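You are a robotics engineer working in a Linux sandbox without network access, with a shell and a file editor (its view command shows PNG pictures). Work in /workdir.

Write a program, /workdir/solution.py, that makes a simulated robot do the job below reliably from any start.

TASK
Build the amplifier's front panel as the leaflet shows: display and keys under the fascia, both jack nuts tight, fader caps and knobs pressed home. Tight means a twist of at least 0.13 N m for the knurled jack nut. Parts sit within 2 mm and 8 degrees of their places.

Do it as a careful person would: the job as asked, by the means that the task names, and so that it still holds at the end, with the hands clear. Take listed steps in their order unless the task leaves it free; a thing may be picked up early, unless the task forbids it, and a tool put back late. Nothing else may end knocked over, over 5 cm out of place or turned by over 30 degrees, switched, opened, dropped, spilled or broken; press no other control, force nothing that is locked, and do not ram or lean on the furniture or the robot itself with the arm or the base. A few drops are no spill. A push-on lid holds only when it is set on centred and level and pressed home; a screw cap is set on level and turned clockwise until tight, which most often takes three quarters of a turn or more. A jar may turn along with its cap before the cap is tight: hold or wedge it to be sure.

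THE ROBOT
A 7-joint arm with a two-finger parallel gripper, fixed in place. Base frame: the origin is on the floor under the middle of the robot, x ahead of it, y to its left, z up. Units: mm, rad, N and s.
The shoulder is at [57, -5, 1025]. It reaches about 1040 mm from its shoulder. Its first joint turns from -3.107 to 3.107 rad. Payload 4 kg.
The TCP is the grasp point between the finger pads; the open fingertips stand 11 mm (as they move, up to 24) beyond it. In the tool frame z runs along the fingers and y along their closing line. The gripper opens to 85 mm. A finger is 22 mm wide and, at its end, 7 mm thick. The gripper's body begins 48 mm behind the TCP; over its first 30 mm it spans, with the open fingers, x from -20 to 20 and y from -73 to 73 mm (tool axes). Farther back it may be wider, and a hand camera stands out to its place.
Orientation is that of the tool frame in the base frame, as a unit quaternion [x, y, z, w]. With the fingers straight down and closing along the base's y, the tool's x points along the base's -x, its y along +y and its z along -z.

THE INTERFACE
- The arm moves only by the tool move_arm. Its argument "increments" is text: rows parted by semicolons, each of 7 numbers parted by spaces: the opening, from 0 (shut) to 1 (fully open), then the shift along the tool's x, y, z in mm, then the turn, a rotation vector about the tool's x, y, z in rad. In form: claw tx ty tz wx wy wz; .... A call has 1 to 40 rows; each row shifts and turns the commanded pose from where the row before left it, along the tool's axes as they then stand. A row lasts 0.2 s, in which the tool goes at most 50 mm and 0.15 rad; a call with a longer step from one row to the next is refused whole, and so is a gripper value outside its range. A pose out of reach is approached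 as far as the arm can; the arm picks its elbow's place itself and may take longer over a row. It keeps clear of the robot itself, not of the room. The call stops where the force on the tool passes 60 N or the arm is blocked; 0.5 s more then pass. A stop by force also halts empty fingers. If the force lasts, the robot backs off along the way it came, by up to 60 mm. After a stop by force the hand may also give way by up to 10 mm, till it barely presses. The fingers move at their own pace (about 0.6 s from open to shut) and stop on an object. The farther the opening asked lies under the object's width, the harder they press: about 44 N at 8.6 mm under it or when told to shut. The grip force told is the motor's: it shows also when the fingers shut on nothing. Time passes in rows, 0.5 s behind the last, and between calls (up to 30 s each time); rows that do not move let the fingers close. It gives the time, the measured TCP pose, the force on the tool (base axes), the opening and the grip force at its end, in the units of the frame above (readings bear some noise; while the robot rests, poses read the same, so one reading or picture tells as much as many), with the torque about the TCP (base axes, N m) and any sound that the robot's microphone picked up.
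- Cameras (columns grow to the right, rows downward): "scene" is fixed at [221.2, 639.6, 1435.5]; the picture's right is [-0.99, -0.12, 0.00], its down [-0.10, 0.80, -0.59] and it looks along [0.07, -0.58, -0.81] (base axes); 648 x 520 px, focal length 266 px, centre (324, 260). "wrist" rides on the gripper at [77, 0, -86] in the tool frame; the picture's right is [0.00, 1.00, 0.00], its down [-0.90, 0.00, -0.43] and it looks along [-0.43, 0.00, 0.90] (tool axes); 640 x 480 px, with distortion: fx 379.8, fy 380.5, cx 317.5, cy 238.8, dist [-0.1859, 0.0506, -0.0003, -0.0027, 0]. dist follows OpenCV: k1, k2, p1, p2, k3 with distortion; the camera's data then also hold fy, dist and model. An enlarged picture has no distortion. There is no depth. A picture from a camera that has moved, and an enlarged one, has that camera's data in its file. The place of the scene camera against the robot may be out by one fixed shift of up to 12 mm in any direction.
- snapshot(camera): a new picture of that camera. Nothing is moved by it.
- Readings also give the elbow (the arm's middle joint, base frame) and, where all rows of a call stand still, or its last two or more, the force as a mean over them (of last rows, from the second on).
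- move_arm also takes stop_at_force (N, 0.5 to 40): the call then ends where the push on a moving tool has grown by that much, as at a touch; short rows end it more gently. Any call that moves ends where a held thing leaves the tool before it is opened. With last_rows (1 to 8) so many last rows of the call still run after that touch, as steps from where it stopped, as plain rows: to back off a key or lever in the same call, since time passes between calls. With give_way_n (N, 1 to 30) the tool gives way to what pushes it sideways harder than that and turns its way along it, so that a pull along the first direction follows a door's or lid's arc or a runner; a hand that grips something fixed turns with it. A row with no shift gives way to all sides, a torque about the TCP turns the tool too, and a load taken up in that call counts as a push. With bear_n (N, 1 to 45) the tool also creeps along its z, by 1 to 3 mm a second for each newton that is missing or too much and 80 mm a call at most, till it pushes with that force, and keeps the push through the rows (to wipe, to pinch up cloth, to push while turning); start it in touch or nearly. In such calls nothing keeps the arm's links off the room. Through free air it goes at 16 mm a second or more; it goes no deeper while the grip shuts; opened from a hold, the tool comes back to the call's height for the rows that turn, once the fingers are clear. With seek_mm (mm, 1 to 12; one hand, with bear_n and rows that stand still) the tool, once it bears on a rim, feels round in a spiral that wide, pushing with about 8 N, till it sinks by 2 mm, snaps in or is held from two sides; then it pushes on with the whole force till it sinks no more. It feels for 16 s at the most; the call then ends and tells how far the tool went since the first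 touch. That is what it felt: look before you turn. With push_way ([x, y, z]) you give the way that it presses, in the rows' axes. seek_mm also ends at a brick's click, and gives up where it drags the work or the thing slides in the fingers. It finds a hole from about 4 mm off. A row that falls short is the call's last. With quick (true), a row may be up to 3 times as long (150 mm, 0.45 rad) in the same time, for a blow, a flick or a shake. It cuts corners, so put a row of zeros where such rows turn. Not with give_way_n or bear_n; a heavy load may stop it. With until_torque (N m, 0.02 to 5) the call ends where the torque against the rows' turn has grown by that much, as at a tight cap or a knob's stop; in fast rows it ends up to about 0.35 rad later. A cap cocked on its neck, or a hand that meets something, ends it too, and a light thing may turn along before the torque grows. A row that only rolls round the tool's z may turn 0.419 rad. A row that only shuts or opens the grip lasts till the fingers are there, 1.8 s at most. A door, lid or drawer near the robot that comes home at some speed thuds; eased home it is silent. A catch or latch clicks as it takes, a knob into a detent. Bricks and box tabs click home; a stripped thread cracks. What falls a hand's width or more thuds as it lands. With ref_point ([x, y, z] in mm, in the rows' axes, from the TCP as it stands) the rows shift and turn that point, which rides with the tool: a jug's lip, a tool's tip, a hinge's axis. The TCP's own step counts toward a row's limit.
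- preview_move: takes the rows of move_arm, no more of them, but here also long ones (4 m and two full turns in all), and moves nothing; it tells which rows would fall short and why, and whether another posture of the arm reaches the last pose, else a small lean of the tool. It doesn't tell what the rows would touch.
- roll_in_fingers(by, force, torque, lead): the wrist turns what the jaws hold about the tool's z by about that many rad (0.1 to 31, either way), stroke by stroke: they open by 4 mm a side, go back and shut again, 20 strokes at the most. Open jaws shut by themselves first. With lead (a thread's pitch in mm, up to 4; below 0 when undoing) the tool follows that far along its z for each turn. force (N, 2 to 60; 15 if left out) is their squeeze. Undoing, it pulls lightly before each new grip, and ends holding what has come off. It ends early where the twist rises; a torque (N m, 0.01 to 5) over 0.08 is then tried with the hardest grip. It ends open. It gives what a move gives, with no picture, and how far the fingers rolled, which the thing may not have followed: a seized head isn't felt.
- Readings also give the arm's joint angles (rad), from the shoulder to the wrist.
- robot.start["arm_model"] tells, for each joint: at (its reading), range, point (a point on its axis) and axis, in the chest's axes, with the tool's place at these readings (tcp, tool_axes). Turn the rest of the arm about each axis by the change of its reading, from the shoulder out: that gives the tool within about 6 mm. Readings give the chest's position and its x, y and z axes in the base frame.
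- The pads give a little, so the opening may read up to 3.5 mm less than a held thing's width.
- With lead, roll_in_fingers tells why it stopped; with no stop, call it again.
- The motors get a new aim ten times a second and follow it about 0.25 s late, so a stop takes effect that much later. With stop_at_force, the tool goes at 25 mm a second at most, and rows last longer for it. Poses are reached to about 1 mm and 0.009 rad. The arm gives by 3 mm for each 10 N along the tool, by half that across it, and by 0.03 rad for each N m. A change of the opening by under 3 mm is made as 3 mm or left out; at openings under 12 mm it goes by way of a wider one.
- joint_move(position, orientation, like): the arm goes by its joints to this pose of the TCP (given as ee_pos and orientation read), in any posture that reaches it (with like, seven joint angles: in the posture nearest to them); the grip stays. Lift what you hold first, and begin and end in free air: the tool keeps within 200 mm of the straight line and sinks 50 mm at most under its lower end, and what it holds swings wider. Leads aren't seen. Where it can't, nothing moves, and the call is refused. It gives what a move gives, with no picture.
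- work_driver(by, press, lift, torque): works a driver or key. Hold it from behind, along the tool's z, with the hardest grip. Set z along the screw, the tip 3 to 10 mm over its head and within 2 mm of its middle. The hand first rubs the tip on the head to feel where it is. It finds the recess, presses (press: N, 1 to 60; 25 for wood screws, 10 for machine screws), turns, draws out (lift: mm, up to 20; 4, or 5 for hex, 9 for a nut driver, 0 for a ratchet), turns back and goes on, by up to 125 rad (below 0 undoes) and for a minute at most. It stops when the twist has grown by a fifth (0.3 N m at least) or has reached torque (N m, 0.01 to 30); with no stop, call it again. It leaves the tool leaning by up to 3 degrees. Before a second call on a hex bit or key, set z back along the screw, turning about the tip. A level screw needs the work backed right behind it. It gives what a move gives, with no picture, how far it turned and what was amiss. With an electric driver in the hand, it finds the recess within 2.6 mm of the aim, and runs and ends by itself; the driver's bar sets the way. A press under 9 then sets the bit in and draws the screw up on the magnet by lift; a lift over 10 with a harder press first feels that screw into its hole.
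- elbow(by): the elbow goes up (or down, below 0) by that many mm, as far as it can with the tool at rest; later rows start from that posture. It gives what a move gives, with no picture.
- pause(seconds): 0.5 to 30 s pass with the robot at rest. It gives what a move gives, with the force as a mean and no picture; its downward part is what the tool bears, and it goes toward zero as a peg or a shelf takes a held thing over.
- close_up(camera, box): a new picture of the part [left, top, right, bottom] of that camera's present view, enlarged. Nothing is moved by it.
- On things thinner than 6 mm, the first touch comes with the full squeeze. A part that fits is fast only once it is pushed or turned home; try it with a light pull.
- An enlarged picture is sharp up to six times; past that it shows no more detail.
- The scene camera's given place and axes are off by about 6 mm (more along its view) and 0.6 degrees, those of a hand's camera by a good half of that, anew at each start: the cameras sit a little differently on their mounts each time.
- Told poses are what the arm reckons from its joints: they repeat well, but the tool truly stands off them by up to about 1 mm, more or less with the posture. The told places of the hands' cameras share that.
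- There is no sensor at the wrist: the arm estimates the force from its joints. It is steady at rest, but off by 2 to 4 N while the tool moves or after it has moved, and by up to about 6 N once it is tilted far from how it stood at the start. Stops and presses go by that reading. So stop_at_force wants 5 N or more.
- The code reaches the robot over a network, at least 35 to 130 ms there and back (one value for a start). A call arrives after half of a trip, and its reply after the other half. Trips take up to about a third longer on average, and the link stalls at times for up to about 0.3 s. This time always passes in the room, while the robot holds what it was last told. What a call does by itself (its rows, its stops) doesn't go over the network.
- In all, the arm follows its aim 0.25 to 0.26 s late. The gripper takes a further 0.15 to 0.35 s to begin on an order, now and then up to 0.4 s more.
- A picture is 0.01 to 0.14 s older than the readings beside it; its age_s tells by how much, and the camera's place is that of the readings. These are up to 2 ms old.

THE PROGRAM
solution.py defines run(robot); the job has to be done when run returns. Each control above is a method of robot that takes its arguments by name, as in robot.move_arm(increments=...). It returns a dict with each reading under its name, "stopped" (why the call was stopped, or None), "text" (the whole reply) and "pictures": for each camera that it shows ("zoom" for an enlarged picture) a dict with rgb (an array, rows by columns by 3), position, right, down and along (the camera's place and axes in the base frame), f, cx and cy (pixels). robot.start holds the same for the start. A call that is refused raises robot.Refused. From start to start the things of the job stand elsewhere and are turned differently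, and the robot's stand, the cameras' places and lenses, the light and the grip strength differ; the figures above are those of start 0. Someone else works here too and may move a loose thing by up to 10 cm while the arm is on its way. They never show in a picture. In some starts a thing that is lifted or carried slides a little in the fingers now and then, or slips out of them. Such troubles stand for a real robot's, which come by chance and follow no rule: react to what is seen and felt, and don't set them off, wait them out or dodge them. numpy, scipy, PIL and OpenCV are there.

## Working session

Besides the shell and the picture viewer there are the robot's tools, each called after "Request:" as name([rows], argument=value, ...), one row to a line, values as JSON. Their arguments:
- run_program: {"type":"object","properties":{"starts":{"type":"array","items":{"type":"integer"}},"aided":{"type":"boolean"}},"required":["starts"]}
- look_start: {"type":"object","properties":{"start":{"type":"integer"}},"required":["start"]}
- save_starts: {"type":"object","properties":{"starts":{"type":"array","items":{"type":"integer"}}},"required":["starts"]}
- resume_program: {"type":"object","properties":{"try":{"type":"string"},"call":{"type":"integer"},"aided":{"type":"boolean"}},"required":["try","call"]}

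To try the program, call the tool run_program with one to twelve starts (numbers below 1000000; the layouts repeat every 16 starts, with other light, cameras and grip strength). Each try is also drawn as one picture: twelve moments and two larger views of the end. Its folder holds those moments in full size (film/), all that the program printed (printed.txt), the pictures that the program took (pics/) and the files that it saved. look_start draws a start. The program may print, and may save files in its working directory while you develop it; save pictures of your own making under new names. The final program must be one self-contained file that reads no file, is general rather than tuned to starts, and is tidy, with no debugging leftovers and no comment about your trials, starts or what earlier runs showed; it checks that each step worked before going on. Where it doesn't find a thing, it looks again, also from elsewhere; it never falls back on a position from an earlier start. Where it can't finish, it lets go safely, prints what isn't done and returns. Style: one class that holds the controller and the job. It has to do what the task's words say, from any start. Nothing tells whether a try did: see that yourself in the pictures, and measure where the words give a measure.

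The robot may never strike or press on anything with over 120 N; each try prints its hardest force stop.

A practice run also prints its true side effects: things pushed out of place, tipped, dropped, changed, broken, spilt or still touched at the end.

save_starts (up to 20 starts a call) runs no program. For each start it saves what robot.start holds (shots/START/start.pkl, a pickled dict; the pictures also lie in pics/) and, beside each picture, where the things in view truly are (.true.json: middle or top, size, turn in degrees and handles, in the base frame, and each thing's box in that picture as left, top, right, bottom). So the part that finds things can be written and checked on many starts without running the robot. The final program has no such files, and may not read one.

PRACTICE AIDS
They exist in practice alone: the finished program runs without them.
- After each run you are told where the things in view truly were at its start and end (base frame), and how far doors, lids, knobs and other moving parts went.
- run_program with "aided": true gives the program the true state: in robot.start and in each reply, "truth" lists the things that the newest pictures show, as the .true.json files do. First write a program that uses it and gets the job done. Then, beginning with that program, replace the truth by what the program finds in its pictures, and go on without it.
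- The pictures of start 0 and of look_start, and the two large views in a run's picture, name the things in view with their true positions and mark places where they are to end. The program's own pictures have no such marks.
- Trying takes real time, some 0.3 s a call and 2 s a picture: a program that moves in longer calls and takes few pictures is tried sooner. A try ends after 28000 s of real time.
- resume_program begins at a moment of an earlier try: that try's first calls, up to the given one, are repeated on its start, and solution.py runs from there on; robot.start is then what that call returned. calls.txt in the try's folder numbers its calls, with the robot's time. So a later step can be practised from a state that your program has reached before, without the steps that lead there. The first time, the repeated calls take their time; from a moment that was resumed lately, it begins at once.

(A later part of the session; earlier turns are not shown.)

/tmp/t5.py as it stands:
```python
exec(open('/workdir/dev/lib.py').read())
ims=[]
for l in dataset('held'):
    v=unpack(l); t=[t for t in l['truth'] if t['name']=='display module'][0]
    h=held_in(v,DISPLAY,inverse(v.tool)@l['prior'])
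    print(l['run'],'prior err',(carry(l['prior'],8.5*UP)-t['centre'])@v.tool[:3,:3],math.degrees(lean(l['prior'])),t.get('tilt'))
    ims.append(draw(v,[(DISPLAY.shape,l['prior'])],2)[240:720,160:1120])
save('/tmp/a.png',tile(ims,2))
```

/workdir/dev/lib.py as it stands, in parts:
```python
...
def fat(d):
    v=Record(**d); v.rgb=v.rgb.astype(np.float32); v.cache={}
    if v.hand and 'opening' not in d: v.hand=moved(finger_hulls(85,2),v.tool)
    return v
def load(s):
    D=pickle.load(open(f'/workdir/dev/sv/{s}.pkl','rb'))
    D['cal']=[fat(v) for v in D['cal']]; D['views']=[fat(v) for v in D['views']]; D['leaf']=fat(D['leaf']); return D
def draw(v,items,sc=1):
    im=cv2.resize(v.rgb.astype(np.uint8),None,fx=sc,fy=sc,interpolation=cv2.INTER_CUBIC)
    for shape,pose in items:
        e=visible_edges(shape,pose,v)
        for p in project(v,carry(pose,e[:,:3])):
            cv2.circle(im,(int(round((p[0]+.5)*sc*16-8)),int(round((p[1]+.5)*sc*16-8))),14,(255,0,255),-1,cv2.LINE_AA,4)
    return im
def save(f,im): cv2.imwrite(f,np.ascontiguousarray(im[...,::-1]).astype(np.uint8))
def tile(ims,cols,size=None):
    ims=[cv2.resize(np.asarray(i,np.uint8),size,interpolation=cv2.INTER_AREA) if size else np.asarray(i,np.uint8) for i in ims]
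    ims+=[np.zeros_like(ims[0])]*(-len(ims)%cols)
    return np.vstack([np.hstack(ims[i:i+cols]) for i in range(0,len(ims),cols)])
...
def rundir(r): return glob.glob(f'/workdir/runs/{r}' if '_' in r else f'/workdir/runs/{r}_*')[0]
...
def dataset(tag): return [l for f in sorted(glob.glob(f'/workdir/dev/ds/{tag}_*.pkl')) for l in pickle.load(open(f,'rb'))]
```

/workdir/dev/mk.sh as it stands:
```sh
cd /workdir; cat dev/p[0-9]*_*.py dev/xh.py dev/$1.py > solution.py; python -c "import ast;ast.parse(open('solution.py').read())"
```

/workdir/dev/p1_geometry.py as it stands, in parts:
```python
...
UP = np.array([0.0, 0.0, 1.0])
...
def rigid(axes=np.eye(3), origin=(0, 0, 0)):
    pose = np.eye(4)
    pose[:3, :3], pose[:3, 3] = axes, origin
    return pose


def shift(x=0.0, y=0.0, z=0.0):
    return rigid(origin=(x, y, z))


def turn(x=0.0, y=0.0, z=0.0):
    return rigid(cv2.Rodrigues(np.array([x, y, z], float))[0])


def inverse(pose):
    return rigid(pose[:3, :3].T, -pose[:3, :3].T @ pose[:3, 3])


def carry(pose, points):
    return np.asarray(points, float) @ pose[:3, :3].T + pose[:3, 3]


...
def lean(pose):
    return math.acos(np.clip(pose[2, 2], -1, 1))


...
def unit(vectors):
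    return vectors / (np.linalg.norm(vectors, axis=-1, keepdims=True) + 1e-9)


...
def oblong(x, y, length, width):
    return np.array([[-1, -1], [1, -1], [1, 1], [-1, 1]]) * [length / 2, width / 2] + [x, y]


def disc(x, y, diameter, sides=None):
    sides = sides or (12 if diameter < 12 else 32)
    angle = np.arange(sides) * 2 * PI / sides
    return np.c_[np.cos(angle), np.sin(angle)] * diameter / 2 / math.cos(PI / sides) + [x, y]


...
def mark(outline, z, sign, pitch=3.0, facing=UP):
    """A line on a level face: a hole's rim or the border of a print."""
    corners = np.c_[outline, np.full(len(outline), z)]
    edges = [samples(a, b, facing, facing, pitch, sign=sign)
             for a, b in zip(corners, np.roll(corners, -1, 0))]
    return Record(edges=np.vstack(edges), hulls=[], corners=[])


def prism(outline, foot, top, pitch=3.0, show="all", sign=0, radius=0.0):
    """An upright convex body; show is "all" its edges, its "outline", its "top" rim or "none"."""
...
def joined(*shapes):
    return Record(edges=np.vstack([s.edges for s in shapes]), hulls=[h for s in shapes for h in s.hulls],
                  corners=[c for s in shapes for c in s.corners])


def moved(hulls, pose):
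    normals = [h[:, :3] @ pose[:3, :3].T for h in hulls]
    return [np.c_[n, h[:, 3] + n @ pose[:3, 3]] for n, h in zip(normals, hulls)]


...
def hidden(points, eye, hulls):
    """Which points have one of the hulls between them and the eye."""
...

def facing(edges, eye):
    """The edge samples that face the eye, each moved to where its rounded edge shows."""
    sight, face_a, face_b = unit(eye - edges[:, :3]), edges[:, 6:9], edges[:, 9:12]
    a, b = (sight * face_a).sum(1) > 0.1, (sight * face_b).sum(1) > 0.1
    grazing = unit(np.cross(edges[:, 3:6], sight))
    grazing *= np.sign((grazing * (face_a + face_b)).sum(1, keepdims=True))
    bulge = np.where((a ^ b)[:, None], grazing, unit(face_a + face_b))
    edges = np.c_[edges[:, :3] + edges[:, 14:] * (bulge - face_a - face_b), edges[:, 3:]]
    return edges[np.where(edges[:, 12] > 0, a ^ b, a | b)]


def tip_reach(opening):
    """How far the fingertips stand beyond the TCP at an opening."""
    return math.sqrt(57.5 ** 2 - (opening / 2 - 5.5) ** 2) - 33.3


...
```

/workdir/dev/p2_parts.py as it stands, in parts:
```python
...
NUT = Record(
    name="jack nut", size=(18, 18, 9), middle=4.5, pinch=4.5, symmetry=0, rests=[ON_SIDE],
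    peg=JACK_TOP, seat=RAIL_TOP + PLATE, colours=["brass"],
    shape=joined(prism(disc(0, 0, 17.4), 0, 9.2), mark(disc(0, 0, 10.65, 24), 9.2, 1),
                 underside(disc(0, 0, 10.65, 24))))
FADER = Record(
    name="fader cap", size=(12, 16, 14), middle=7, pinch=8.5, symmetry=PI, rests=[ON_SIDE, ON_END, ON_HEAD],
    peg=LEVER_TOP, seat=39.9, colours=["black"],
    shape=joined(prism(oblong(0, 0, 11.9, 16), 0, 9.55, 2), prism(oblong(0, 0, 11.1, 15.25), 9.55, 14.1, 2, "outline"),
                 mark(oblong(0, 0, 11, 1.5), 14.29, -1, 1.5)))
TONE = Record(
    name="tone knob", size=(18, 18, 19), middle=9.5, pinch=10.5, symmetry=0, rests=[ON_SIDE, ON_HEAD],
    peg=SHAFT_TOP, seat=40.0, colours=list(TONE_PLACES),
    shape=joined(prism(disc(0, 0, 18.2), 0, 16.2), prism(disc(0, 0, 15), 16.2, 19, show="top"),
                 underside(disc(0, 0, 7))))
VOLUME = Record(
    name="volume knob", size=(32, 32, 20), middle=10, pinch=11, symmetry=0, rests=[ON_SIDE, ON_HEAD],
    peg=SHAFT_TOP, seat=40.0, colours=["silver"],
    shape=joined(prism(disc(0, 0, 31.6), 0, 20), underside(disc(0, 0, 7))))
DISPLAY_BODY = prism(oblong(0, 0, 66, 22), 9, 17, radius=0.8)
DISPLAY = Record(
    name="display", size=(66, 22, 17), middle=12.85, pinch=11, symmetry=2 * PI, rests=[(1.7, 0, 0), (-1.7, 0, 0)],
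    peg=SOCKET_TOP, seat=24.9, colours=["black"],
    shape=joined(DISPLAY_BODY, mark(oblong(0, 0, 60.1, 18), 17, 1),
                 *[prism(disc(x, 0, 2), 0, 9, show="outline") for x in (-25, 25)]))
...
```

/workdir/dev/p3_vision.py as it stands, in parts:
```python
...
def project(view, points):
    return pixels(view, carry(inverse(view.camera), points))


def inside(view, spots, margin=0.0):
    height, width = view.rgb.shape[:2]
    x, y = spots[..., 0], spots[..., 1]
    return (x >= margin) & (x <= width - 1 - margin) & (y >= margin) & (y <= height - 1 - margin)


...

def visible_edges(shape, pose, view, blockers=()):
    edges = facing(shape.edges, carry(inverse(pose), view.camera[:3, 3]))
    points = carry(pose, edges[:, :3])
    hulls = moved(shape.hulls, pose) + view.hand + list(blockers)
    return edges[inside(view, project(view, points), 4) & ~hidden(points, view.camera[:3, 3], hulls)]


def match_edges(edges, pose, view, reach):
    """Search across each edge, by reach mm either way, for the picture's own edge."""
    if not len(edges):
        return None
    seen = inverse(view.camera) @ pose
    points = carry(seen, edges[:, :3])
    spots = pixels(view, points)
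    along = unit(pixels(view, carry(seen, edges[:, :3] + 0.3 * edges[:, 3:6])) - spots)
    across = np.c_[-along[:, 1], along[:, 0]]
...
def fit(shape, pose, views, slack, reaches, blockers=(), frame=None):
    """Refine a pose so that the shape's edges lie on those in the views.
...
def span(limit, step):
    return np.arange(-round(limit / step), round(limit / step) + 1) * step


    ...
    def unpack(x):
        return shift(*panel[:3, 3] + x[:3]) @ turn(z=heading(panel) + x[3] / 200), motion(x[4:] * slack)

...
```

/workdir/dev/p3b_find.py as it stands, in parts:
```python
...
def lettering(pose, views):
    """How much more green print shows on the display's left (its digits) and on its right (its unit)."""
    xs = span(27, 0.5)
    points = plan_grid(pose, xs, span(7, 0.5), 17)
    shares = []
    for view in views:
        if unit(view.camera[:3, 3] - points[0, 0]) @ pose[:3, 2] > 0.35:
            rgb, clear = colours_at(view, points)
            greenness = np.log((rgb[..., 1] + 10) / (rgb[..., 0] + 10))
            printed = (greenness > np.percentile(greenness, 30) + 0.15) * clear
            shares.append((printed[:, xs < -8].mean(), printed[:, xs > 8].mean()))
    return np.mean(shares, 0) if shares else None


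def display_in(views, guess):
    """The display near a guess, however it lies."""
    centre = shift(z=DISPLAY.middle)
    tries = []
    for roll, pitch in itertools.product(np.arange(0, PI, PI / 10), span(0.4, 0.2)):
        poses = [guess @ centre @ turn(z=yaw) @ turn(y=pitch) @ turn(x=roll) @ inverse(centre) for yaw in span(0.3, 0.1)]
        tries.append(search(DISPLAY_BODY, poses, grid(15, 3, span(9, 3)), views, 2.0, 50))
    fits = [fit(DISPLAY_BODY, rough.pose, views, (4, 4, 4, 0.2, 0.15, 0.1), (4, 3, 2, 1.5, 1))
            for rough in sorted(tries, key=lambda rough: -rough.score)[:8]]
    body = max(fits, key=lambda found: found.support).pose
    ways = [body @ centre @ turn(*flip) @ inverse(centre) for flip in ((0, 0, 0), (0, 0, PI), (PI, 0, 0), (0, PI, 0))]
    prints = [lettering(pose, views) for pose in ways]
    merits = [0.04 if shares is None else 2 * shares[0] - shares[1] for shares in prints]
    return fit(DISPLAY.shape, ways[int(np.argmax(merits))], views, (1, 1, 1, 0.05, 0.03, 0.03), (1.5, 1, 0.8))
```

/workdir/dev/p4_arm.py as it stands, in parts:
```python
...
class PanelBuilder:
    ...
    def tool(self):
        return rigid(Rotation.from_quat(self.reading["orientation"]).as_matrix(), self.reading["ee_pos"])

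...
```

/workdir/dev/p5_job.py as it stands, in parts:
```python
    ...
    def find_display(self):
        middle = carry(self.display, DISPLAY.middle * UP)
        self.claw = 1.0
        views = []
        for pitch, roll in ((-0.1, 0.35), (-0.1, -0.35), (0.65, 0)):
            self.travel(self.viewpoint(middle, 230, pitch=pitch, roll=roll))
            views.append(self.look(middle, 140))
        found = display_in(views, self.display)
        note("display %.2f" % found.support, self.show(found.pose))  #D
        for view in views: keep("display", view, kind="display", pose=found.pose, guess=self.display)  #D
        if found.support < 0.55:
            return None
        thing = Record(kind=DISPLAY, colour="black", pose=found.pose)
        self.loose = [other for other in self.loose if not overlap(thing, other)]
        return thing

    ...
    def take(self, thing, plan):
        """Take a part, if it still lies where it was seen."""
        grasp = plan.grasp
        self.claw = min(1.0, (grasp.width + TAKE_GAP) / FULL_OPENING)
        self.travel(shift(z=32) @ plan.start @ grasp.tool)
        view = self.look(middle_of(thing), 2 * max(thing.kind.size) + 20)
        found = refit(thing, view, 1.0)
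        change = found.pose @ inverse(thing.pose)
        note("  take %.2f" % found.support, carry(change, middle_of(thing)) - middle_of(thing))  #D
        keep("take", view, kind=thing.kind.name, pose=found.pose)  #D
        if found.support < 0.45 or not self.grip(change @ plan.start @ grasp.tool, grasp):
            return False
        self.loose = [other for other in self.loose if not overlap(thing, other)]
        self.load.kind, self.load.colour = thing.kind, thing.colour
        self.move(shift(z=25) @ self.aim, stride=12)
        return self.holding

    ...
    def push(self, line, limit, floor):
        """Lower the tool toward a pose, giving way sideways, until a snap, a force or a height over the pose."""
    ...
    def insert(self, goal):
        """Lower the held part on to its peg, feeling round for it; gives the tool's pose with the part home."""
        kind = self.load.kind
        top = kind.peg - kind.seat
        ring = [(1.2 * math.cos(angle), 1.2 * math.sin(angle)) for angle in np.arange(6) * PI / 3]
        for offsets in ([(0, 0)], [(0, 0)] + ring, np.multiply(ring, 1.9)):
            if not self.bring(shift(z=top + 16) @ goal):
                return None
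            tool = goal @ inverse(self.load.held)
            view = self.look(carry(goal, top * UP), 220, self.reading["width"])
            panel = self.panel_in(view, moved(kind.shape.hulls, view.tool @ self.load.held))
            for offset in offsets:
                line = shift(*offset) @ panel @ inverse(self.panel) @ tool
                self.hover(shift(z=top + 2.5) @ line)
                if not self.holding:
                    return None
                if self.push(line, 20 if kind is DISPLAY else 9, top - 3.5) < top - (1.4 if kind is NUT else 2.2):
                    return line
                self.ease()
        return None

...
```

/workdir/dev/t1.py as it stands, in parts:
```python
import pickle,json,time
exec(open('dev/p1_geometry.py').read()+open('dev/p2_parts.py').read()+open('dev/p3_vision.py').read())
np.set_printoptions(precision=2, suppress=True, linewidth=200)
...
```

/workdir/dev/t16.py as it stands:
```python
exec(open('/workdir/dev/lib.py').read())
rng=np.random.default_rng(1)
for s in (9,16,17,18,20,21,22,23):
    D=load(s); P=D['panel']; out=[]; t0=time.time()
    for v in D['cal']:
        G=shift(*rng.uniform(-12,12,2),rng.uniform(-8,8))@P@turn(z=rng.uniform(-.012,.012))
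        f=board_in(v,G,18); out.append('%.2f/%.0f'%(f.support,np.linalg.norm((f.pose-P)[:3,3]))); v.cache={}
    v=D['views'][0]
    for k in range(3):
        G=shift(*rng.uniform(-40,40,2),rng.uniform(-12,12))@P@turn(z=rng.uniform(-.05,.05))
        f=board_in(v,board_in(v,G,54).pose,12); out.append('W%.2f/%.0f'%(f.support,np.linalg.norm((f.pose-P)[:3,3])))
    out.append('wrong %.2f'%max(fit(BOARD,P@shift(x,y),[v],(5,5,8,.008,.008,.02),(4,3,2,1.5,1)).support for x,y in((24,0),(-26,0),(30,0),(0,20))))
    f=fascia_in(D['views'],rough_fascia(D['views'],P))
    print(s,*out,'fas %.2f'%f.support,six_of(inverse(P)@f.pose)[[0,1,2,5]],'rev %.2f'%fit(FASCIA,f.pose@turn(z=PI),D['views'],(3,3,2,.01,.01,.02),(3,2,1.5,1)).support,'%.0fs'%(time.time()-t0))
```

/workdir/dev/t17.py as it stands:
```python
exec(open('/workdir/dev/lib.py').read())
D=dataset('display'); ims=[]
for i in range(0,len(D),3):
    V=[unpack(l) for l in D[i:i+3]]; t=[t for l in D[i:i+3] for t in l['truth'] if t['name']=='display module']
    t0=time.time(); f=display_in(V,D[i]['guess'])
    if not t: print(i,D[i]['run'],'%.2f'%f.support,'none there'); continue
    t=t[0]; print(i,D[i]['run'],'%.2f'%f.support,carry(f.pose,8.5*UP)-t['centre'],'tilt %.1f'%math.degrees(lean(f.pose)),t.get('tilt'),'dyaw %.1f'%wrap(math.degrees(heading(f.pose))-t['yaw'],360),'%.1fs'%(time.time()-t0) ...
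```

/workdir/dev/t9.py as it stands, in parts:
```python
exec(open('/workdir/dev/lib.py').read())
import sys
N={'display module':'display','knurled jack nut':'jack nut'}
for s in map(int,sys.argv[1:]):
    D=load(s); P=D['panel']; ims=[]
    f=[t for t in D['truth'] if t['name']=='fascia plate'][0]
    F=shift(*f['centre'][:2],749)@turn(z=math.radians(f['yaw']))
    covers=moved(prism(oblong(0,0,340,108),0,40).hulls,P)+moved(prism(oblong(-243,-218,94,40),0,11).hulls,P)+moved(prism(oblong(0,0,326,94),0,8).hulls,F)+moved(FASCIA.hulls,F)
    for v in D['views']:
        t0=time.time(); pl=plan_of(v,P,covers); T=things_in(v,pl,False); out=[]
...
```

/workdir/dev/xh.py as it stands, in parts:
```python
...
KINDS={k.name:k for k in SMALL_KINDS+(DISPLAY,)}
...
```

View /tmp/a.png

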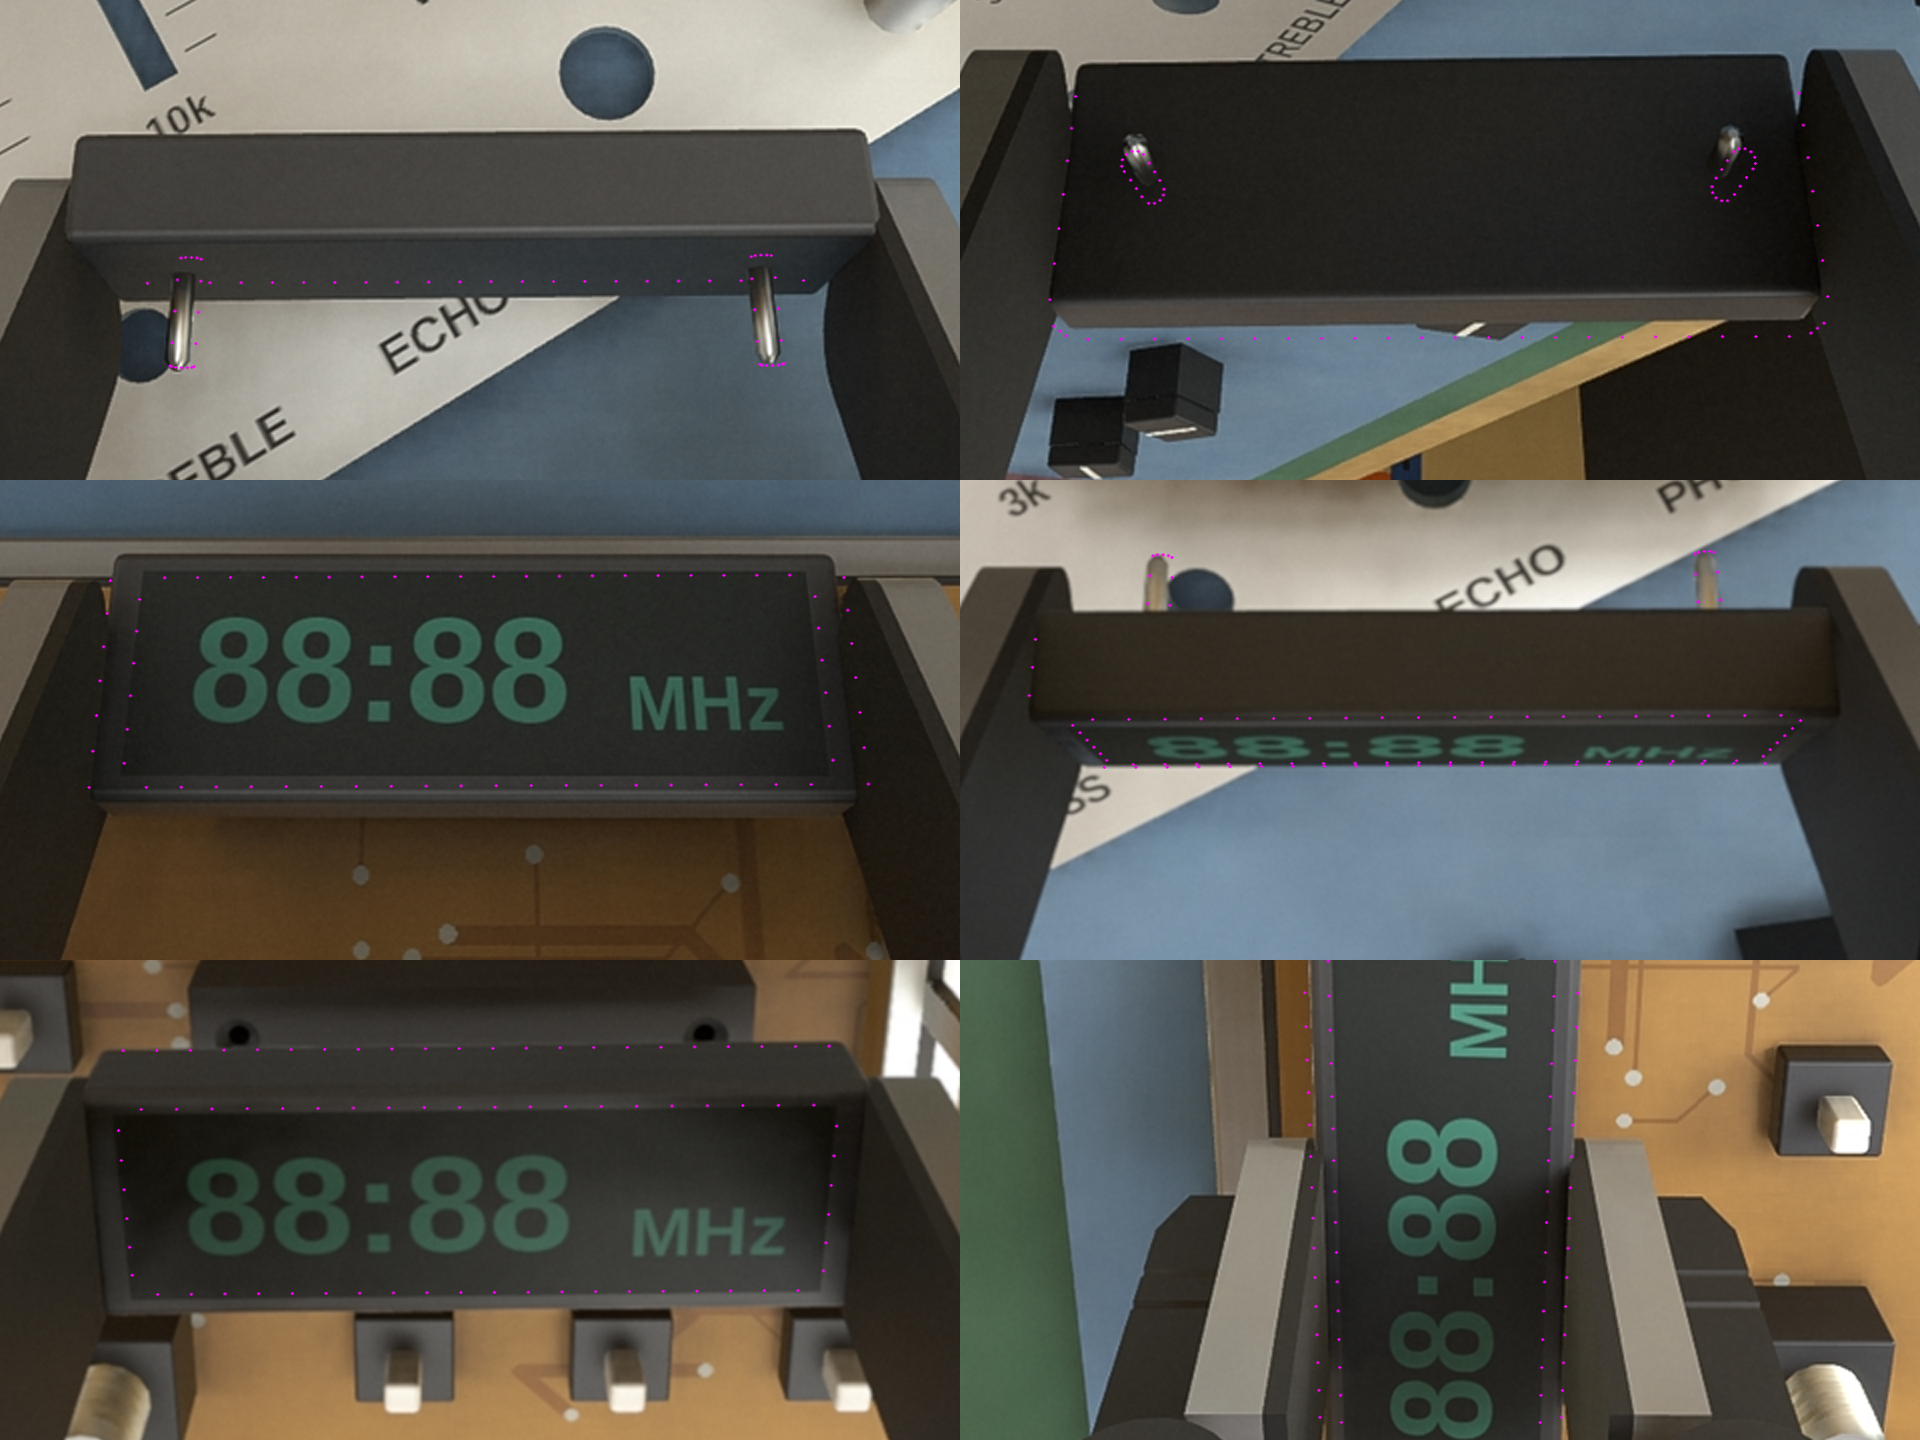

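```bash
cd /workdir; python - <<'E'
p='dev/p1_geometry.py'; s=open(p).read()
a=s.index("def facing("); b=s.index("def tip_reach")
s=s[:a]+'''def seen_from(eye, edges, hulls):
    """The edge samples that show from the eye, each moved to where its rounded edge appears."""
    sight, face_a, face_b = unit(eye - edges[:, :3]), edges[:, 6:9], edges[:, 9:12]
    a, b = (sight * face_a).sum(1) > 0.1, (sight * face_b).sum(1) > 0.1
    shown = np.where(edges[:, 12] > 0, a ^ b, a | b)
    shown[shown] = ~hidden(edges[shown, :3], eye, hulls)
    edges, outward = edges[shown], (face_a + face_b)[shown]
    grazing = np.cross(edges[:, 3:6], sight[shown])
    bulge = unit(np.where((a ^ b)[shown, None], grazing * (grazing * outward).sum(1, keepdims=True), outward))
    edges[:, :3] += edges[:, 14:] * (bulge - outward)
    return edges


'''+s[b:]
open(p,'w').write(s)
p='dev/p3_vision.py'; s=open(p).read()
a=s.index("def visible_edges("); b=s.index("def match_edges")
s=s[:a]+'''def visible_edges(shape, pose, view, blockers=()):
    hulls = shape.hulls + moved(view.hand + list(blockers), inverse(pose))
    edges = seen_from(carry(inverse(pose), view.camera[:3, 3]), shape.edges, hulls)
    return edges[inside(view, project(view, carry(pose, edges[:, :3])), 4)]


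'''+s[b:]
open(p,'w').write(s)
E
cat > /tmp/t6.py <<'E'
exec(open('/workdir/dev/lib.py').read())
D=dataset('display'); H=dataset('held')
VV=[[unpack(l) for l in D[i:i+3]] for i in range(0,len(D),3)]; HV=[unpack(l) for l in H]
TT=[[t for l in D[i:i+3] for t in l['truth'] if t['name']=='display module'][0] for i in range(0,len(D),3)]
for r,top,g in ((0.0,17,17),(0.5,17,17),(0.8,17,17),(1.1,17,17),(0.8,17,17.3),(0.8,17,17.15),(0.8,16.7,17)):
    sh=joined(prism(oblong(0,0,66,22),9,top,radius=r),mark(oblong(0,0,60,18),g,1),*[prism(disc(x,0,2),0,9,show="outline") for x in (-25,25)])
    o=[]
    for V,t,l in zip(VV,TT,D[::3]):
        f=fit(sh,l['pose'],V,(1,1,1,.1,.05,.03),(2,1.5,1,.8,.6)); o.append('%.2f/%+.1f'%(f.support,math.degrees(lean(f.pose))-t['tilt']))
    o.append('|')
    for v,l in zip(HV,H):
        t=[t for t in l['truth'] if t['name']=='display module'][0]
        P=shift(*(t['centre']-carry(l['prior'],8.5*UP)))@l['prior']
        f=fit(sh,P,[v],(2,2,2,.1,.05,.03),(2,1.5,1,.8,.6)); o.append('%.2f/%+.1f'%(f.support,math.degrees(lean(f.pose))-t.get('tilt',0)))
    print(r,top,g,*o)
E
timeout 200 python dev/t17.py; timeout 200 python /tmp/t6.py
```

```text
0 016_start16 0.58 [ 0.02 -0.93  0.45] tilt 177.3 180 dyaw -0.5 1.7s
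3 016_start16 0.70 [-0.35 -0.91  0.34] tilt 178.5 180 dyaw -0.7 1.7s
6 016_start16 0.57 [-0.58 -0.28 -0.29] tilt 90.7 90 dyaw -0.6 1.6s
9 016_start20 0.63 [ 0.25  0.64 -0.95] tilt 36.8 37 dyaw -0.2 1.6s
12 016_start20 0.75 [ 0.    0.59 -0.44] tilt 37.1 37 dyaw -0.9 1.7s
15 016_start25 0.76 [-0.94 -0.72  0.41] tilt 25.4 22 dyaw 0.2 1.7s
0.0 17 17 0.73/-4.6 0.70/-4.0 0.63/-1.2 0.58/+0.1 0.71/+0.5 0.66/+2.1 | 0.54/-2.5 0.76/+2.9 0.84/+1.0 0.60/-1.7 0.62/+1.3 0.83/-1.7
0.5 17 17 0.67/-3.4 0.68/-3.4 0.58/-0.8 0.57/+0.0 0.72/+0.3 0.68/+3.8 | 0.55/-4.2 0.76/-0.7 0.83/+1.0 0.68/+0.5 0.67/+0.8 0.76/-1.7
0.8 17 17 0.62/-2.5 0.67/-2.9 0.59/+0.8 0.58/-0.2 0.78/-0.0 0.72/+3.5 | 0.57/-5.7 0.74/+0.0 0.86/+0.5 0.72/+0.3 0.61/+0.3 0.75/-1.7
1.1 17 17 0.69/-1.7 0.65/-1.9 0.60/+0.5 0.62/-0.4 0.74/-0.1 0.73/+3.1 | 0.58/-6.0 0.68/+1.0 0.86/-0.1 0.73/+0.2 0.64/+0.2 0.77/-1.5
0.8 17 17.3 0.62/-2.5 0.67/-2.9 0.56/+0.1 0.64/-0.0 0.87/+0.3 0.73/+3.0 | 0.57/-5.7 0.74/+0.0 0.86/-0.1 0.72/-0.3 0.73/+0.3 0.77/-1.6
0.8 17 17.15 0.62/-2.5 0.67/-2.9 0.63/+0.2 0.59/-0.1 0.77/+0.6 0.73/+3.3 | 0.57/-5.7 0.74/+0.0 0.85/+0.2 0.76/-0.1 0.66/+0.2 0.77/-1.6
0.8 16.7 17 0.64/-2.5 0.68/-3.0 0.59/+0.1 0.65/-0.0 0.85/+0.3 0.72/+3.0 | 0.34/-4.8 0.61/+0.2 0.86/-0.4 0.74/-0.2 0.66/+0.2 0.77/-1.5
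```

```bash
cd /workdir; sed -i 's/9, 17, radius=0.8)/9, 17, radius=1.0)/; s/mark(oblong(0, 0, 60.1, 18), 17, 1)/mark(oblong(0, 0, 60, 18), 17.3, 1)/' dev/p2_parts.py; cat > /tmp/t7.py <<'E'
exec(open('/workdir/dev/lib.py').read())
import sys
D=dataset('display'); ims=[]
for i in map(int,sys.argv[1:]):
    V=[unpack(l) for l in D[i:i+3]]; f=display_in(V,D[i]['guess'])
    for v in V:
        v.rgb=255*(v.rgb/255)**.6
        c=(project(v,carry(f.pose,11*UP))*1.7).astype(int); im=np.pad(draw(v,[(DISPLAY.shape,f.pose)],1.7),((300,300),(300,300),(0,0)))
        ims.append(im[c[1]:c[1]+600,c[0]+50:c[0]+550])
save('/tmp/a.png',tile(ims,3))
E
timeout 100 python /tmp/t7.py 15
```

```text
(no output)
```

View /tmp/a.png

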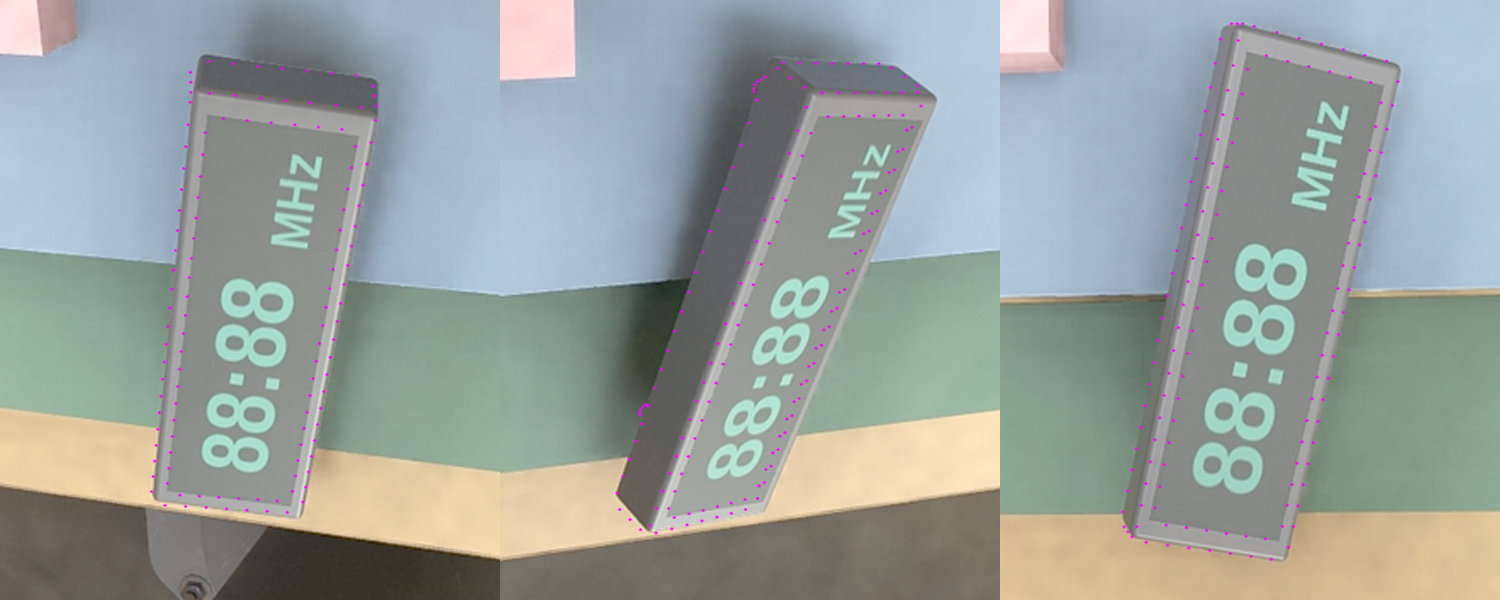

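```bash
cd /workdir; python - <<'E'
p='dev/p3b_find.py'; s=open(p).read()
s=s.replace('''    return fit(DISPLAY.shape, ways[int(np.argmax(merits))], views, (1, 1, 1, 0.05, 0.03, 0.03), (1.5, 1, 0.8))
''','''    body = ways[int(np.argmax(merits))]
    fits = [fit(DISPLAY.shape, body @ centre @ turn(x=roll) @ inverse(centre), views, (1, 1, 1, 0.1, 0.03, 0.03),
                (1.5, 1, 0.8, 0.7), frame=body @ centre) for roll in span(0.18, 0.06)]
    return max(fits, key=lambda found: found.support)
''')
s=s.replace("span(7, 0.5), 17)","span(7, 0.5), 17.3)")
open(p,'w').write(s)
E
timeout 200 python dev/t17.py; timeout 100 python /tmp/t5.py
cat > /tmp/t8.py <<'E'
exec(open('/workdir/dev/lib.py').read())
L=[l for r in ('011','013') for l in pickle.load(open(rundir(r)+'/data.pkl','rb')) if 'prior' in l and l['tag'] in KINDS]
def test(name,sh):
    o=[]
    for l in L:
        if l['tag']==name:
            v=l.setdefault('v',None) or fat(l['view']); l['v']=v; P=l['prior']; fr=rigid(v.tool[:3,:3],P[:3,3])
            f=fit(sh,P,[v],(1,.7,.7,.02,.02,.02),(2,1.5,1,.7,.5),frame=fr); g=fit(sh,f.pose,[v],(9,.7,9,.02,.02,.02),(1,.7,.5,.5),frame=fr)
            o.append('%.2f(%.1f,%.1f|%.1f,%.1f)'%(f.support,*((f.pose-P)[:3,3]@fr[:3,:3])[::2],*((g.pose-P)[:3,3]@fr[:3,:3])[::2]))
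    print(name[:3],*o)
for r,q,h in ((0,0,13),(.5,.5,13.2),(1,.6,13.2),(1,1,13.2),(1.3,.6,13.2)):
    test('key cap',joined(prism(oblong(0,0,17.2,17.2),0,1.3,2,"outline"),prism(oblong(0,0,14,14),1.3,7,2,"top",radius=q),prism(oblong(0,0,h,h),7,18,2,radius=r)))
for r in (0,.5,.8,1.1):
    test('fader cap',joined(prism(oblong(0,0,12,16),0,10,2,radius=r),prism(oblong(0,0,11.2,15.2),10,14,2,"outline",radius=r),mark(oblong(0,0,11,1.5),14.3,-1,1.5)))
test('fader cap',FADER.shape)
for k in (NUT,TONE,VOLUME): test(k.name,k.shape)
E
timeout 200 python /tmp/t8.py
```

```text
0 016_start16 0.61 [ 0.09 -0.93  0.51] tilt 178.4 180 dyaw -0.6 1.9s
3 016_start16 0.73 [-0.32 -0.93  0.54] tilt 178.5 180 dyaw -0.7 1.8s
6 016_start16 0.67 [-0.19 -0.24  0.56] tilt 87.1 90 dyaw -0.6 1.9s
9 016_start20 0.71 [ 0.25  0.6  -0.78] tilt 36.5 37 dyaw -0.2 1.8s
12 016_start20 0.82 [-0.04  0.6  -0.38] tilt 36.9 37 dyaw -0.8 1.8s
15 016_start25 0.79 [-0.77 -0.7   0.07] tilt 24.5 22 dyaw 0.1 1.8s
  held 0.38 [ 0.31 -0.3   0.1   1.73 -1.41 -1.89] slid 0.55 [  -0.21   -0.31   -0.55    2.32 -105.42   -2.98]
  SLID
016_start16 prior err [-0.74  0.44 -0.23] 97.44564930730832 100
  held 0.58 [ 1.28  0.06  0.35  5.05  0.71 -5.57] slid 0.64 [  0.96  -0.23   1.3    5.86 -72.57  -5.88]
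016_start16 prior err [-0.33  0.19 -2.37] 97.24971870775308 93
  held 0.62 [ 0.31  0.04  0.07 -3.51 -3.22  3.14] slid 0.79 [ -0.53  -0.28   1.14  -2.41 -41.13   4.24]
  SLID
016_start16 prior err [ 0.33 -0.29 -1.11] 0.06342199373187943 3
  held 0.73 [-0.12 -0.11 -0.06 -0.7  13.03 -0.17] slid 0.68 [ 0.36 -0.16 -0.72 -0.49 24.36  1.45]
016_start20 prior err [0.01 0.1  0.52] 42.35739044912063 44
  held 0.64 [-0.13 -0.21 -0.07  3.49 -0.52 -3.91] slid 0.64 [-0.12 -0.21 -0.07  3.46  0.9  -3.88]
016_start20 prior err [ 0.07 -0.09  0.07] 0.07203667723291278 0
  held 0.71 [ -0.03   0.11  -0.06  -0.01 -12.06   3.99] slid 0.76 [  0.36   0.09  -0.3    0.54 -20.86   4.88]
016_start25 prior err [-0.6  -0.12 -0.96] 0.2748718003988247 3
key 0.94(-1.0,-0.2|-1.2,0.1) 0.95(0.1,-0.0|0.3,-0.2) 0.93(0.2,-0.0|0.3,-0.2) 0.93(-0.3,-0.1|-0.3,-0.0) 0.93(-0.6,-0.2|-0.7,-0.0)
key 0.95(-1.0,-0.2|-1.6,0.9) 0.94(0.1,0.1|-0.2,0.7) 0.95(0.2,0.1|0.3,-0.2) 0.92(-0.3,-0.1|0.0,-0.6) 0.92(-0.6,-0.1|-1.3,1.0)
key 0.75(-1.0,-0.2|-1.6,0.7) 0.78(0.1,0.1|-0.0,0.3) 0.78(0.2,0.1|0.1,0.2) 0.75(-0.3,-0.0|0.9,-2.1) 0.79(-0.6,-0.1|-1.1,0.6)
key 0.76(-0.9,-0.2|-1.5,0.7) 0.78(0.1,0.1|-0.1,0.5) 0.76(0.2,0.1|-0.0,0.4) 0.74(-0.3,-0.0|1.1,-2.4) 0.80(-0.6,-0.1|-1.1,0.7)
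key 0.78(-1.0,-0.2|-1.4,0.4) 0.78(0.1,0.0|0.2,0.0) 0.82(0.2,0.0|0.2,-0.0) 0.72(-0.3,-0.1|1.4,-2.9) 0.76(-0.6,-0.1|-0.9,0.3)
fad 0.71(-0.3,-0.1|-0.5,0.1) 0.76(-0.2,-0.1|0.1,-0.5)
fad 0.64(-0.3,-0.1|-0.4,0.1) 0.79(-0.2,-0.1|0.2,-0.9)
fad 0.57(-0.3,-0.1|-0.6,0.4) 0.71(-0.2,-0.1|0.4,-1.2)
fad 0.57(-0.3,-0.1|-0.5,0.2) 0.70(-0.2,-0.1|0.7,-1.7)
fad 0.80(-0.3,-0.1|-0.4,0.0) 0.88(-0.5,-0.1|-0.5,-0.2)
jac 0.63(-0.4,-0.2|0.7,-1.6)
ton 0.70(0.1,0.1|0.1,0.1)
vol 0.59(0.2,0.1|0.0,0.2)
```

```bash
cd /workdir; python - <<'E'
p='dev/p5_job.py'; s=open(p).read()
s=s.replace('''                if self.push(line, 20 if kind is DISPLAY else 9, top - 3.5) < top - (1.4 if kind is NUT else 2.2):
                    return line
''','''                sunk = top - self.push(line, 20 if kind is DISPLAY else 9, top - 3.5)
                rubs = self.reading["force"][2] - self.unloaded[2] > 4
                if sunk > (1.4 if kind is NUT else 2.2) and (rubs or kind is not DISPLAY):
                    return line
''')
s=s.replace("if found.support < 0.55:\n            return None\n        thing = Record(kind=DISPLAY","if found.support < 0.45:\n            return None\n        thing = Record(kind=DISPLAY")
s=s.replace("if found.support < 0.45 or not self.grip","if found.support < 0.4 or not self.grip")
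open(p,'w').write(s)
E
timeout 300 python dev/t16.py | cut -c1-200; timeout 200 python dev/t9.py 9 17 | cut -c1-200; sh dev/mk.sh xa
```

```text
9 0.94/1 0.96/1 0.97/0 0.98/0 0.96/0 0.97/0 0.97/0 W0.95/1 W0.94/1 W0.94/1 wrong 0.45 fas 0.98 [  -0.16 -129.81    1.16    0.  ] rev 0.44 2s
16 0.94/0 0.94/0 0.93/0 0.97/0 0.96/0 0.97/0 0.97/0 W0.97/1 W0.97/2 W0.96/2 wrong 0.49 fas 0.99 [   0.64 -129.96    0.16    0.  ] rev 0.44 2s
17 0.94/1 0.96/0 0.95/0 0.96/0 0.94/0 0.94/0 0.97/0 W0.88/1 W0.87/1 W0.88/1 wrong 0.54 fas 0.95 [  -0.4  -129.51    0.36    0.  ] rev 0.44 2s
18 0.95/0 0.91/0 0.89/1 0.95/0 0.96/0 0.98/0 0.95/0 W0.95/3 W0.95/3 W0.98/3 wrong 0.49 fas 0.89 [   0.41 -129.64    0.35    0.  ] rev 0.37 2s
20 0.97/0 0.94/0 0.95/0 0.98/0 0.95/0 0.97/1 0.97/0 W0.94/1 W0.93/1 W0.95/1 wrong 0.52 fas 0.94 [  -0.06 -129.94   -0.17    0.  ] rev 0.44 2s
21 0.96/0 0.93/0 0.92/0 0.97/0 0.98/0 0.99/0 0.97/0 W0.96/1 W0.96/1 W0.96/1 wrong 0.52 fas 0.98 [  -0.2  -129.62    0.09    0.  ] rev 0.44 2s
22 0.96/0 0.94/0 0.91/0 0.97/0 0.96/0 0.96/1 0.96/0 W0.95/1 W0.97/1 W0.30/24 wrong 0.50 fas 0.99 [  -0.28 -129.74    0.04    0.  ] rev 0.45 3s
23 0.92/0 0.95/1 0.91/1 0.98/0 0.94/2 0.96/0 0.97/0 W0.92/1 W0.93/1 W0.93/1 wrong 0.49 fas 0.96 [  -0.2  -129.77    0.13   -0.  ] rev 0.45 3s
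9 21 0.6s . . **sil-vol:0.74(78) **red-ton:0.38(79)
9 9 0.3s . . **red-ton:0.82(79)
9 22 0.6s . . . . **red-ton:0.80(79) . . **bla-fad:0.60(19) **bla-fad:0.53(23) **bla-fad:0.46(10) **bla-fad:0.38(19)
9 32 0.8s . **red-ton:0.83(79) . . . . . .
9 17 0.5s . . . . . . **whi-key:0.57(4)
9 15 0.5s . . . . . **bla-fad:0.60(23) **bla-fad:0.43(30) **bla-fad:0.33(13)
17 22 0.5s . . . .
17 8 0.3s . . . **blu-ton:0.28(16)
17 25 0.7s . . . . . . . **bla-fad:0.62(26) **bla-fad:0.56(26) **bla-fad:0.53(9) **bla-fad:0.29(21) **bla-fad:0.25(34)
17 46 0.7s . . . . . . . .
17 19 0.6s . . . . . . . **bla-fad:0.25(80)
17 16 0.6s . . . . . **bla-fad:0.57(22) **bla-fad:0.43(24) **bla-fad:0.38(9) **blu-ton:0.30(15)
```

Request:
run_program(starts=[16,25,28], aided=true)

```text
start 16: the program ran to its end; ended at 67 s after 35 calls; force stops 0; side effects: none; picture: runs/017_start16/film.png
truly, at the start (base frame, mm): fascia plate middle [499.0, 289.0, 766.0], turned -39.0 degrees; display module middle [319.0, 229.0, 749.0], turned 131.0 degrees; key cap middle [393.0, 570.0, 758.0], turned -39.0 degrees; key cap middle [432.0, 538.0, 758.0], turned -34.0 degrees; key cap middle [339.0, 543.0, 758.0], turned -44.0 degrees; key cap middle [400.0, 518.0, 758.0], turned -86.0 degrees; knurled jack nut middle [273.0, 487.0, 753.0], turned -39.0 degrees; knurled jack nut middle [324.0, 446.0, 753.0], turned -39.0 degrees; fader cap middle [354.0, 311.0, 756.0], turned -3.0 degrees; fader cap middle [384.0, 283.0, 756.0], turned -75.0 degrees; fader cap middle [439.0, 215.0, 756.0], turned -35.0 degrees; fader cap middle [481.0, 181.0, 756.0], turned -43.0 degrees; fader cap middle [524.0, 146.0, 756.0], turned -39.0 degrees; tone knob middle [721.0, 204.0, 758.0],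 turned -39.0 degrees; tone knob middle [758.0, 148.0, 758.0], turned -39.0 degrees; tone knob middle [682.0, 133.0, 758.0], turned -39.0 degrees
truly, at the end (base frame, mm): fascia plate middle [499.0, 289.0, 766.0], turned -39.0 degrees; display module middle [319.0, 229.0, 749.0], turned 131.0 degrees; key cap middle [368.0, 612.0, 758.0], turned 7.0 degrees; key cap middle [393.0, 570.0, 758.0], turned -39.0 degrees; key cap middle [432.0, 538.0, 758.0], turned -34.0 degrees; key cap middle [339.0, 543.0, 758.0], turned -44.0 degrees; key cap middle [400.0, 518.0, 758.0], turned -86.0 degrees; knurled jack nut middle [273.0, 487.0, 753.0], turned -39.0 degrees; knurled jack nut middle [324.0, 446.0, 753.0], turned -39.0 degrees; fader cap middle [354.0, 311.0, 756.0], turned -3.0 degrees; fader cap middle [384.0, 283.0, 756.0], turned -75.0 degrees; fader cap middle [439.0, 215.0, 756.0], turned -35.0 degrees; fader cap middle [481.0, 181.0, 756.0], turned -43.0 degrees; fader cap middle [524.0, 146.0, 756.0], turned -39.0 degrees; tone knob middle [721.0, 204.0, 758.0], turned -39.0 degrees; tone knob middle [758.0, 148.0, 758.0], turned -39.0 degrees
Stopped: the display lies where the hand cannot take it. Not done: display, blue key, green key, yellow key, white key, red key, fascia, nut 1, nut 2, fader cap 1, fader cap 2, fader cap 3, fader cap 4, fader cap 5, blue tone knob, green tone knob, red tone knob, volume knob.

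start 25: the program ran to its end; ended at 1359 s after 1060 calls; force stops 0; side effects: none; picture: runs/017_start25/film.png
truly, at the start (base frame, mm): fascia plate middle [622.0, 138.0, 766.0], turned -47.0 degrees; display module middle [403.0, 172.0, 753.0], turned 29.0 degrees; key cap middle [518.0, 466.0, 758.0], turned -52.0 degrees; key cap middle [553.0, 430.0, 758.0], turned -47.0 degrees; key cap middle [606.0, 395.0, 758.0], turned 82.0 degrees; key cap middle [506.0, 419.0, 758.0], turned -163.0 degrees; key cap middle [551.0, 378.0, 758.0], turned 50.0 degrees; knurled jack nut middle [421.0, 343.0, 753.0], turned -171.0 degrees; knurled jack nut middle [468.0, 316.0, 753.0], turned -47.0 degrees; fader cap middle [480.0, 177.0, 756.0], turned 132.0 degrees; fader cap middle [511.0, 143.0, 756.0], turned -74.0 degrees; fader cap middle [554.0, 94.0, 756.0], turned -21.0 degrees; fader cap middle [591.0, 33.0, 756.0], turned -51.0 degrees; fader cap middle [629.0, -7.0, 756.0], turned -47.0 degrees; tone knob middle [831.0, 26.0, 758.0], turned -47.0 degrees; tone knob middle [861.0, -35.0, 758.0], turned -47.0 degrees
truly, at the end (base frame, mm): fascia plate middle [717.0, 228.0, 802.0], turned -47.0 degrees; display module middle [683.0, 296.0, 783.0], turned -47.0 degrees; key cap middle [648.0, 333.0, 787.0], turned 133.0 degrees; key cap middle [645.0, 272.0, 787.0], turned 43.0 degrees; key cap middle [663.0, 253.0, 787.0], turned 133.0 degrees; key cap middle [681.0, 234.0, 787.0], turned 134.0 degrees; key cap middle [698.0, 215.0, 787.0], turned -47.0 degrees; knurled jack nut middle [622.0, 297.0, 792.0], turned 164.0 degrees; knurled jack nut middle [781.0, 128.0, 792.0], turned -104.0 degrees; fader cap middle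 [730.0, 241.0, 796.0], turned 133.0 degrees; fader cap middle [742.0, 220.0, 796.0], turned 133.0 degrees; fader cap middle [764.0, 207.0, 796.0], turned -46.0 degrees; fader cap middle [786.0, 195.0, 796.0], turned -47.0 degrees; fader cap middle [719.0, 264.0, 796.0], turned -47.0 degrees; tone knob middle [719.0, 193.0, 799.0], turned -48.0 degrees; tone knob middle [740.0, 172.0, 799.0], turned -61.0 degrees
The front panel is built.

start 28: the program ran to its end; ended at 435 s after 318 calls; force stops 0; side effects: none; picture: runs/017_start28/film.png
truly, at the start (base frame, mm): fascia plate middle [382.0, -298.0, 766.0], turned 82.0 degrees; display module middle [245.0, -17.0, 752.0], turned 145.0 degrees; key cap middle [530.0, 30.0, 758.0], turned -95.0 degrees; key cap middle [530.0, -20.0, 758.0], turned -90.0 degrees; key cap middle [531.0, -70.0, 758.0], turned -85.0 degrees; key cap middle [475.0, 4.0, 758.0], turned -95.0 degrees; key cap middle [476.0, -46.0, 758.0], turned -90.0 degrees; knurled jack nut middle [390.0, 19.0, 753.0], turned -90.0 degrees; knurled jack nut middle [381.0, -52.0, 753.0], turned 112.0 degrees; tone knob middle [460.0, -506.0, 758.0], turned -90.0 degrees; volume knob middle [535.0, -525.0, 759.0], turned -90.0 degrees; control board middle [513.0, -280.0, 776.0], turned -90.0 degrees; blue job board middle [418.0, -281.0, 749.0], turned -90.0 degrees; front panel leaflet middle [761.0, -338.0, 873.0], turned -85.0 degrees
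truly, at the end (base frame, mm): fascia plate middle [382.0, -298.0, 766.0], turned 82.0 degrees; display module middle [534.0, -206.0, 783.0], turned -90.0 degrees; key cap middle [534.0, -156.0, 787.0], turned 90.0 degrees; key cap middle [490.0, -199.0, 787.0], turned 1.0 degrees; key cap middle [490.0, -225.0, 787.0], turned -89.0 degrees; key cap middle [491.0, -251.0, 787.0], turned -179.0 degrees; key cap middle [491.0, -277.0, 788.0], turned -180.0 degrees; knurled jack nut middle [390.0, 19.0, 753.0], turned -90.0 degrees; knurled jack nut middle [381.0, -52.0, 753.0], turned 112.0 degrees; fader cap middle [287.0, -172.0, 756.0], turned -94.0 degrees; fader cap middle [287.0, -227.0, 756.0], turned -90.0 degrees; fader cap middle [270.0, -296.0, 756.0], turned -122.0 degrees; fader cap middle [288.0, -337.0, 756.0], turned -94.0 degrees; fader cap middle [289.0, -392.0, 756.0], turned -90.0 degrees; tone knob middle [460.0, -506.0, 758.0], turned -90.0 degrees; tone knob middle [440.0, -571.0, 758.0], turned -90.0 degrees
Stopped: the fascia would not go on. Not done: fascia, nut 1, nut 2, fader cap 1, fader cap 2, fader cap 3, fader cap 4, fader cap 5, blue tone knob, green tone knob, red tone knob, volume knob.
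```

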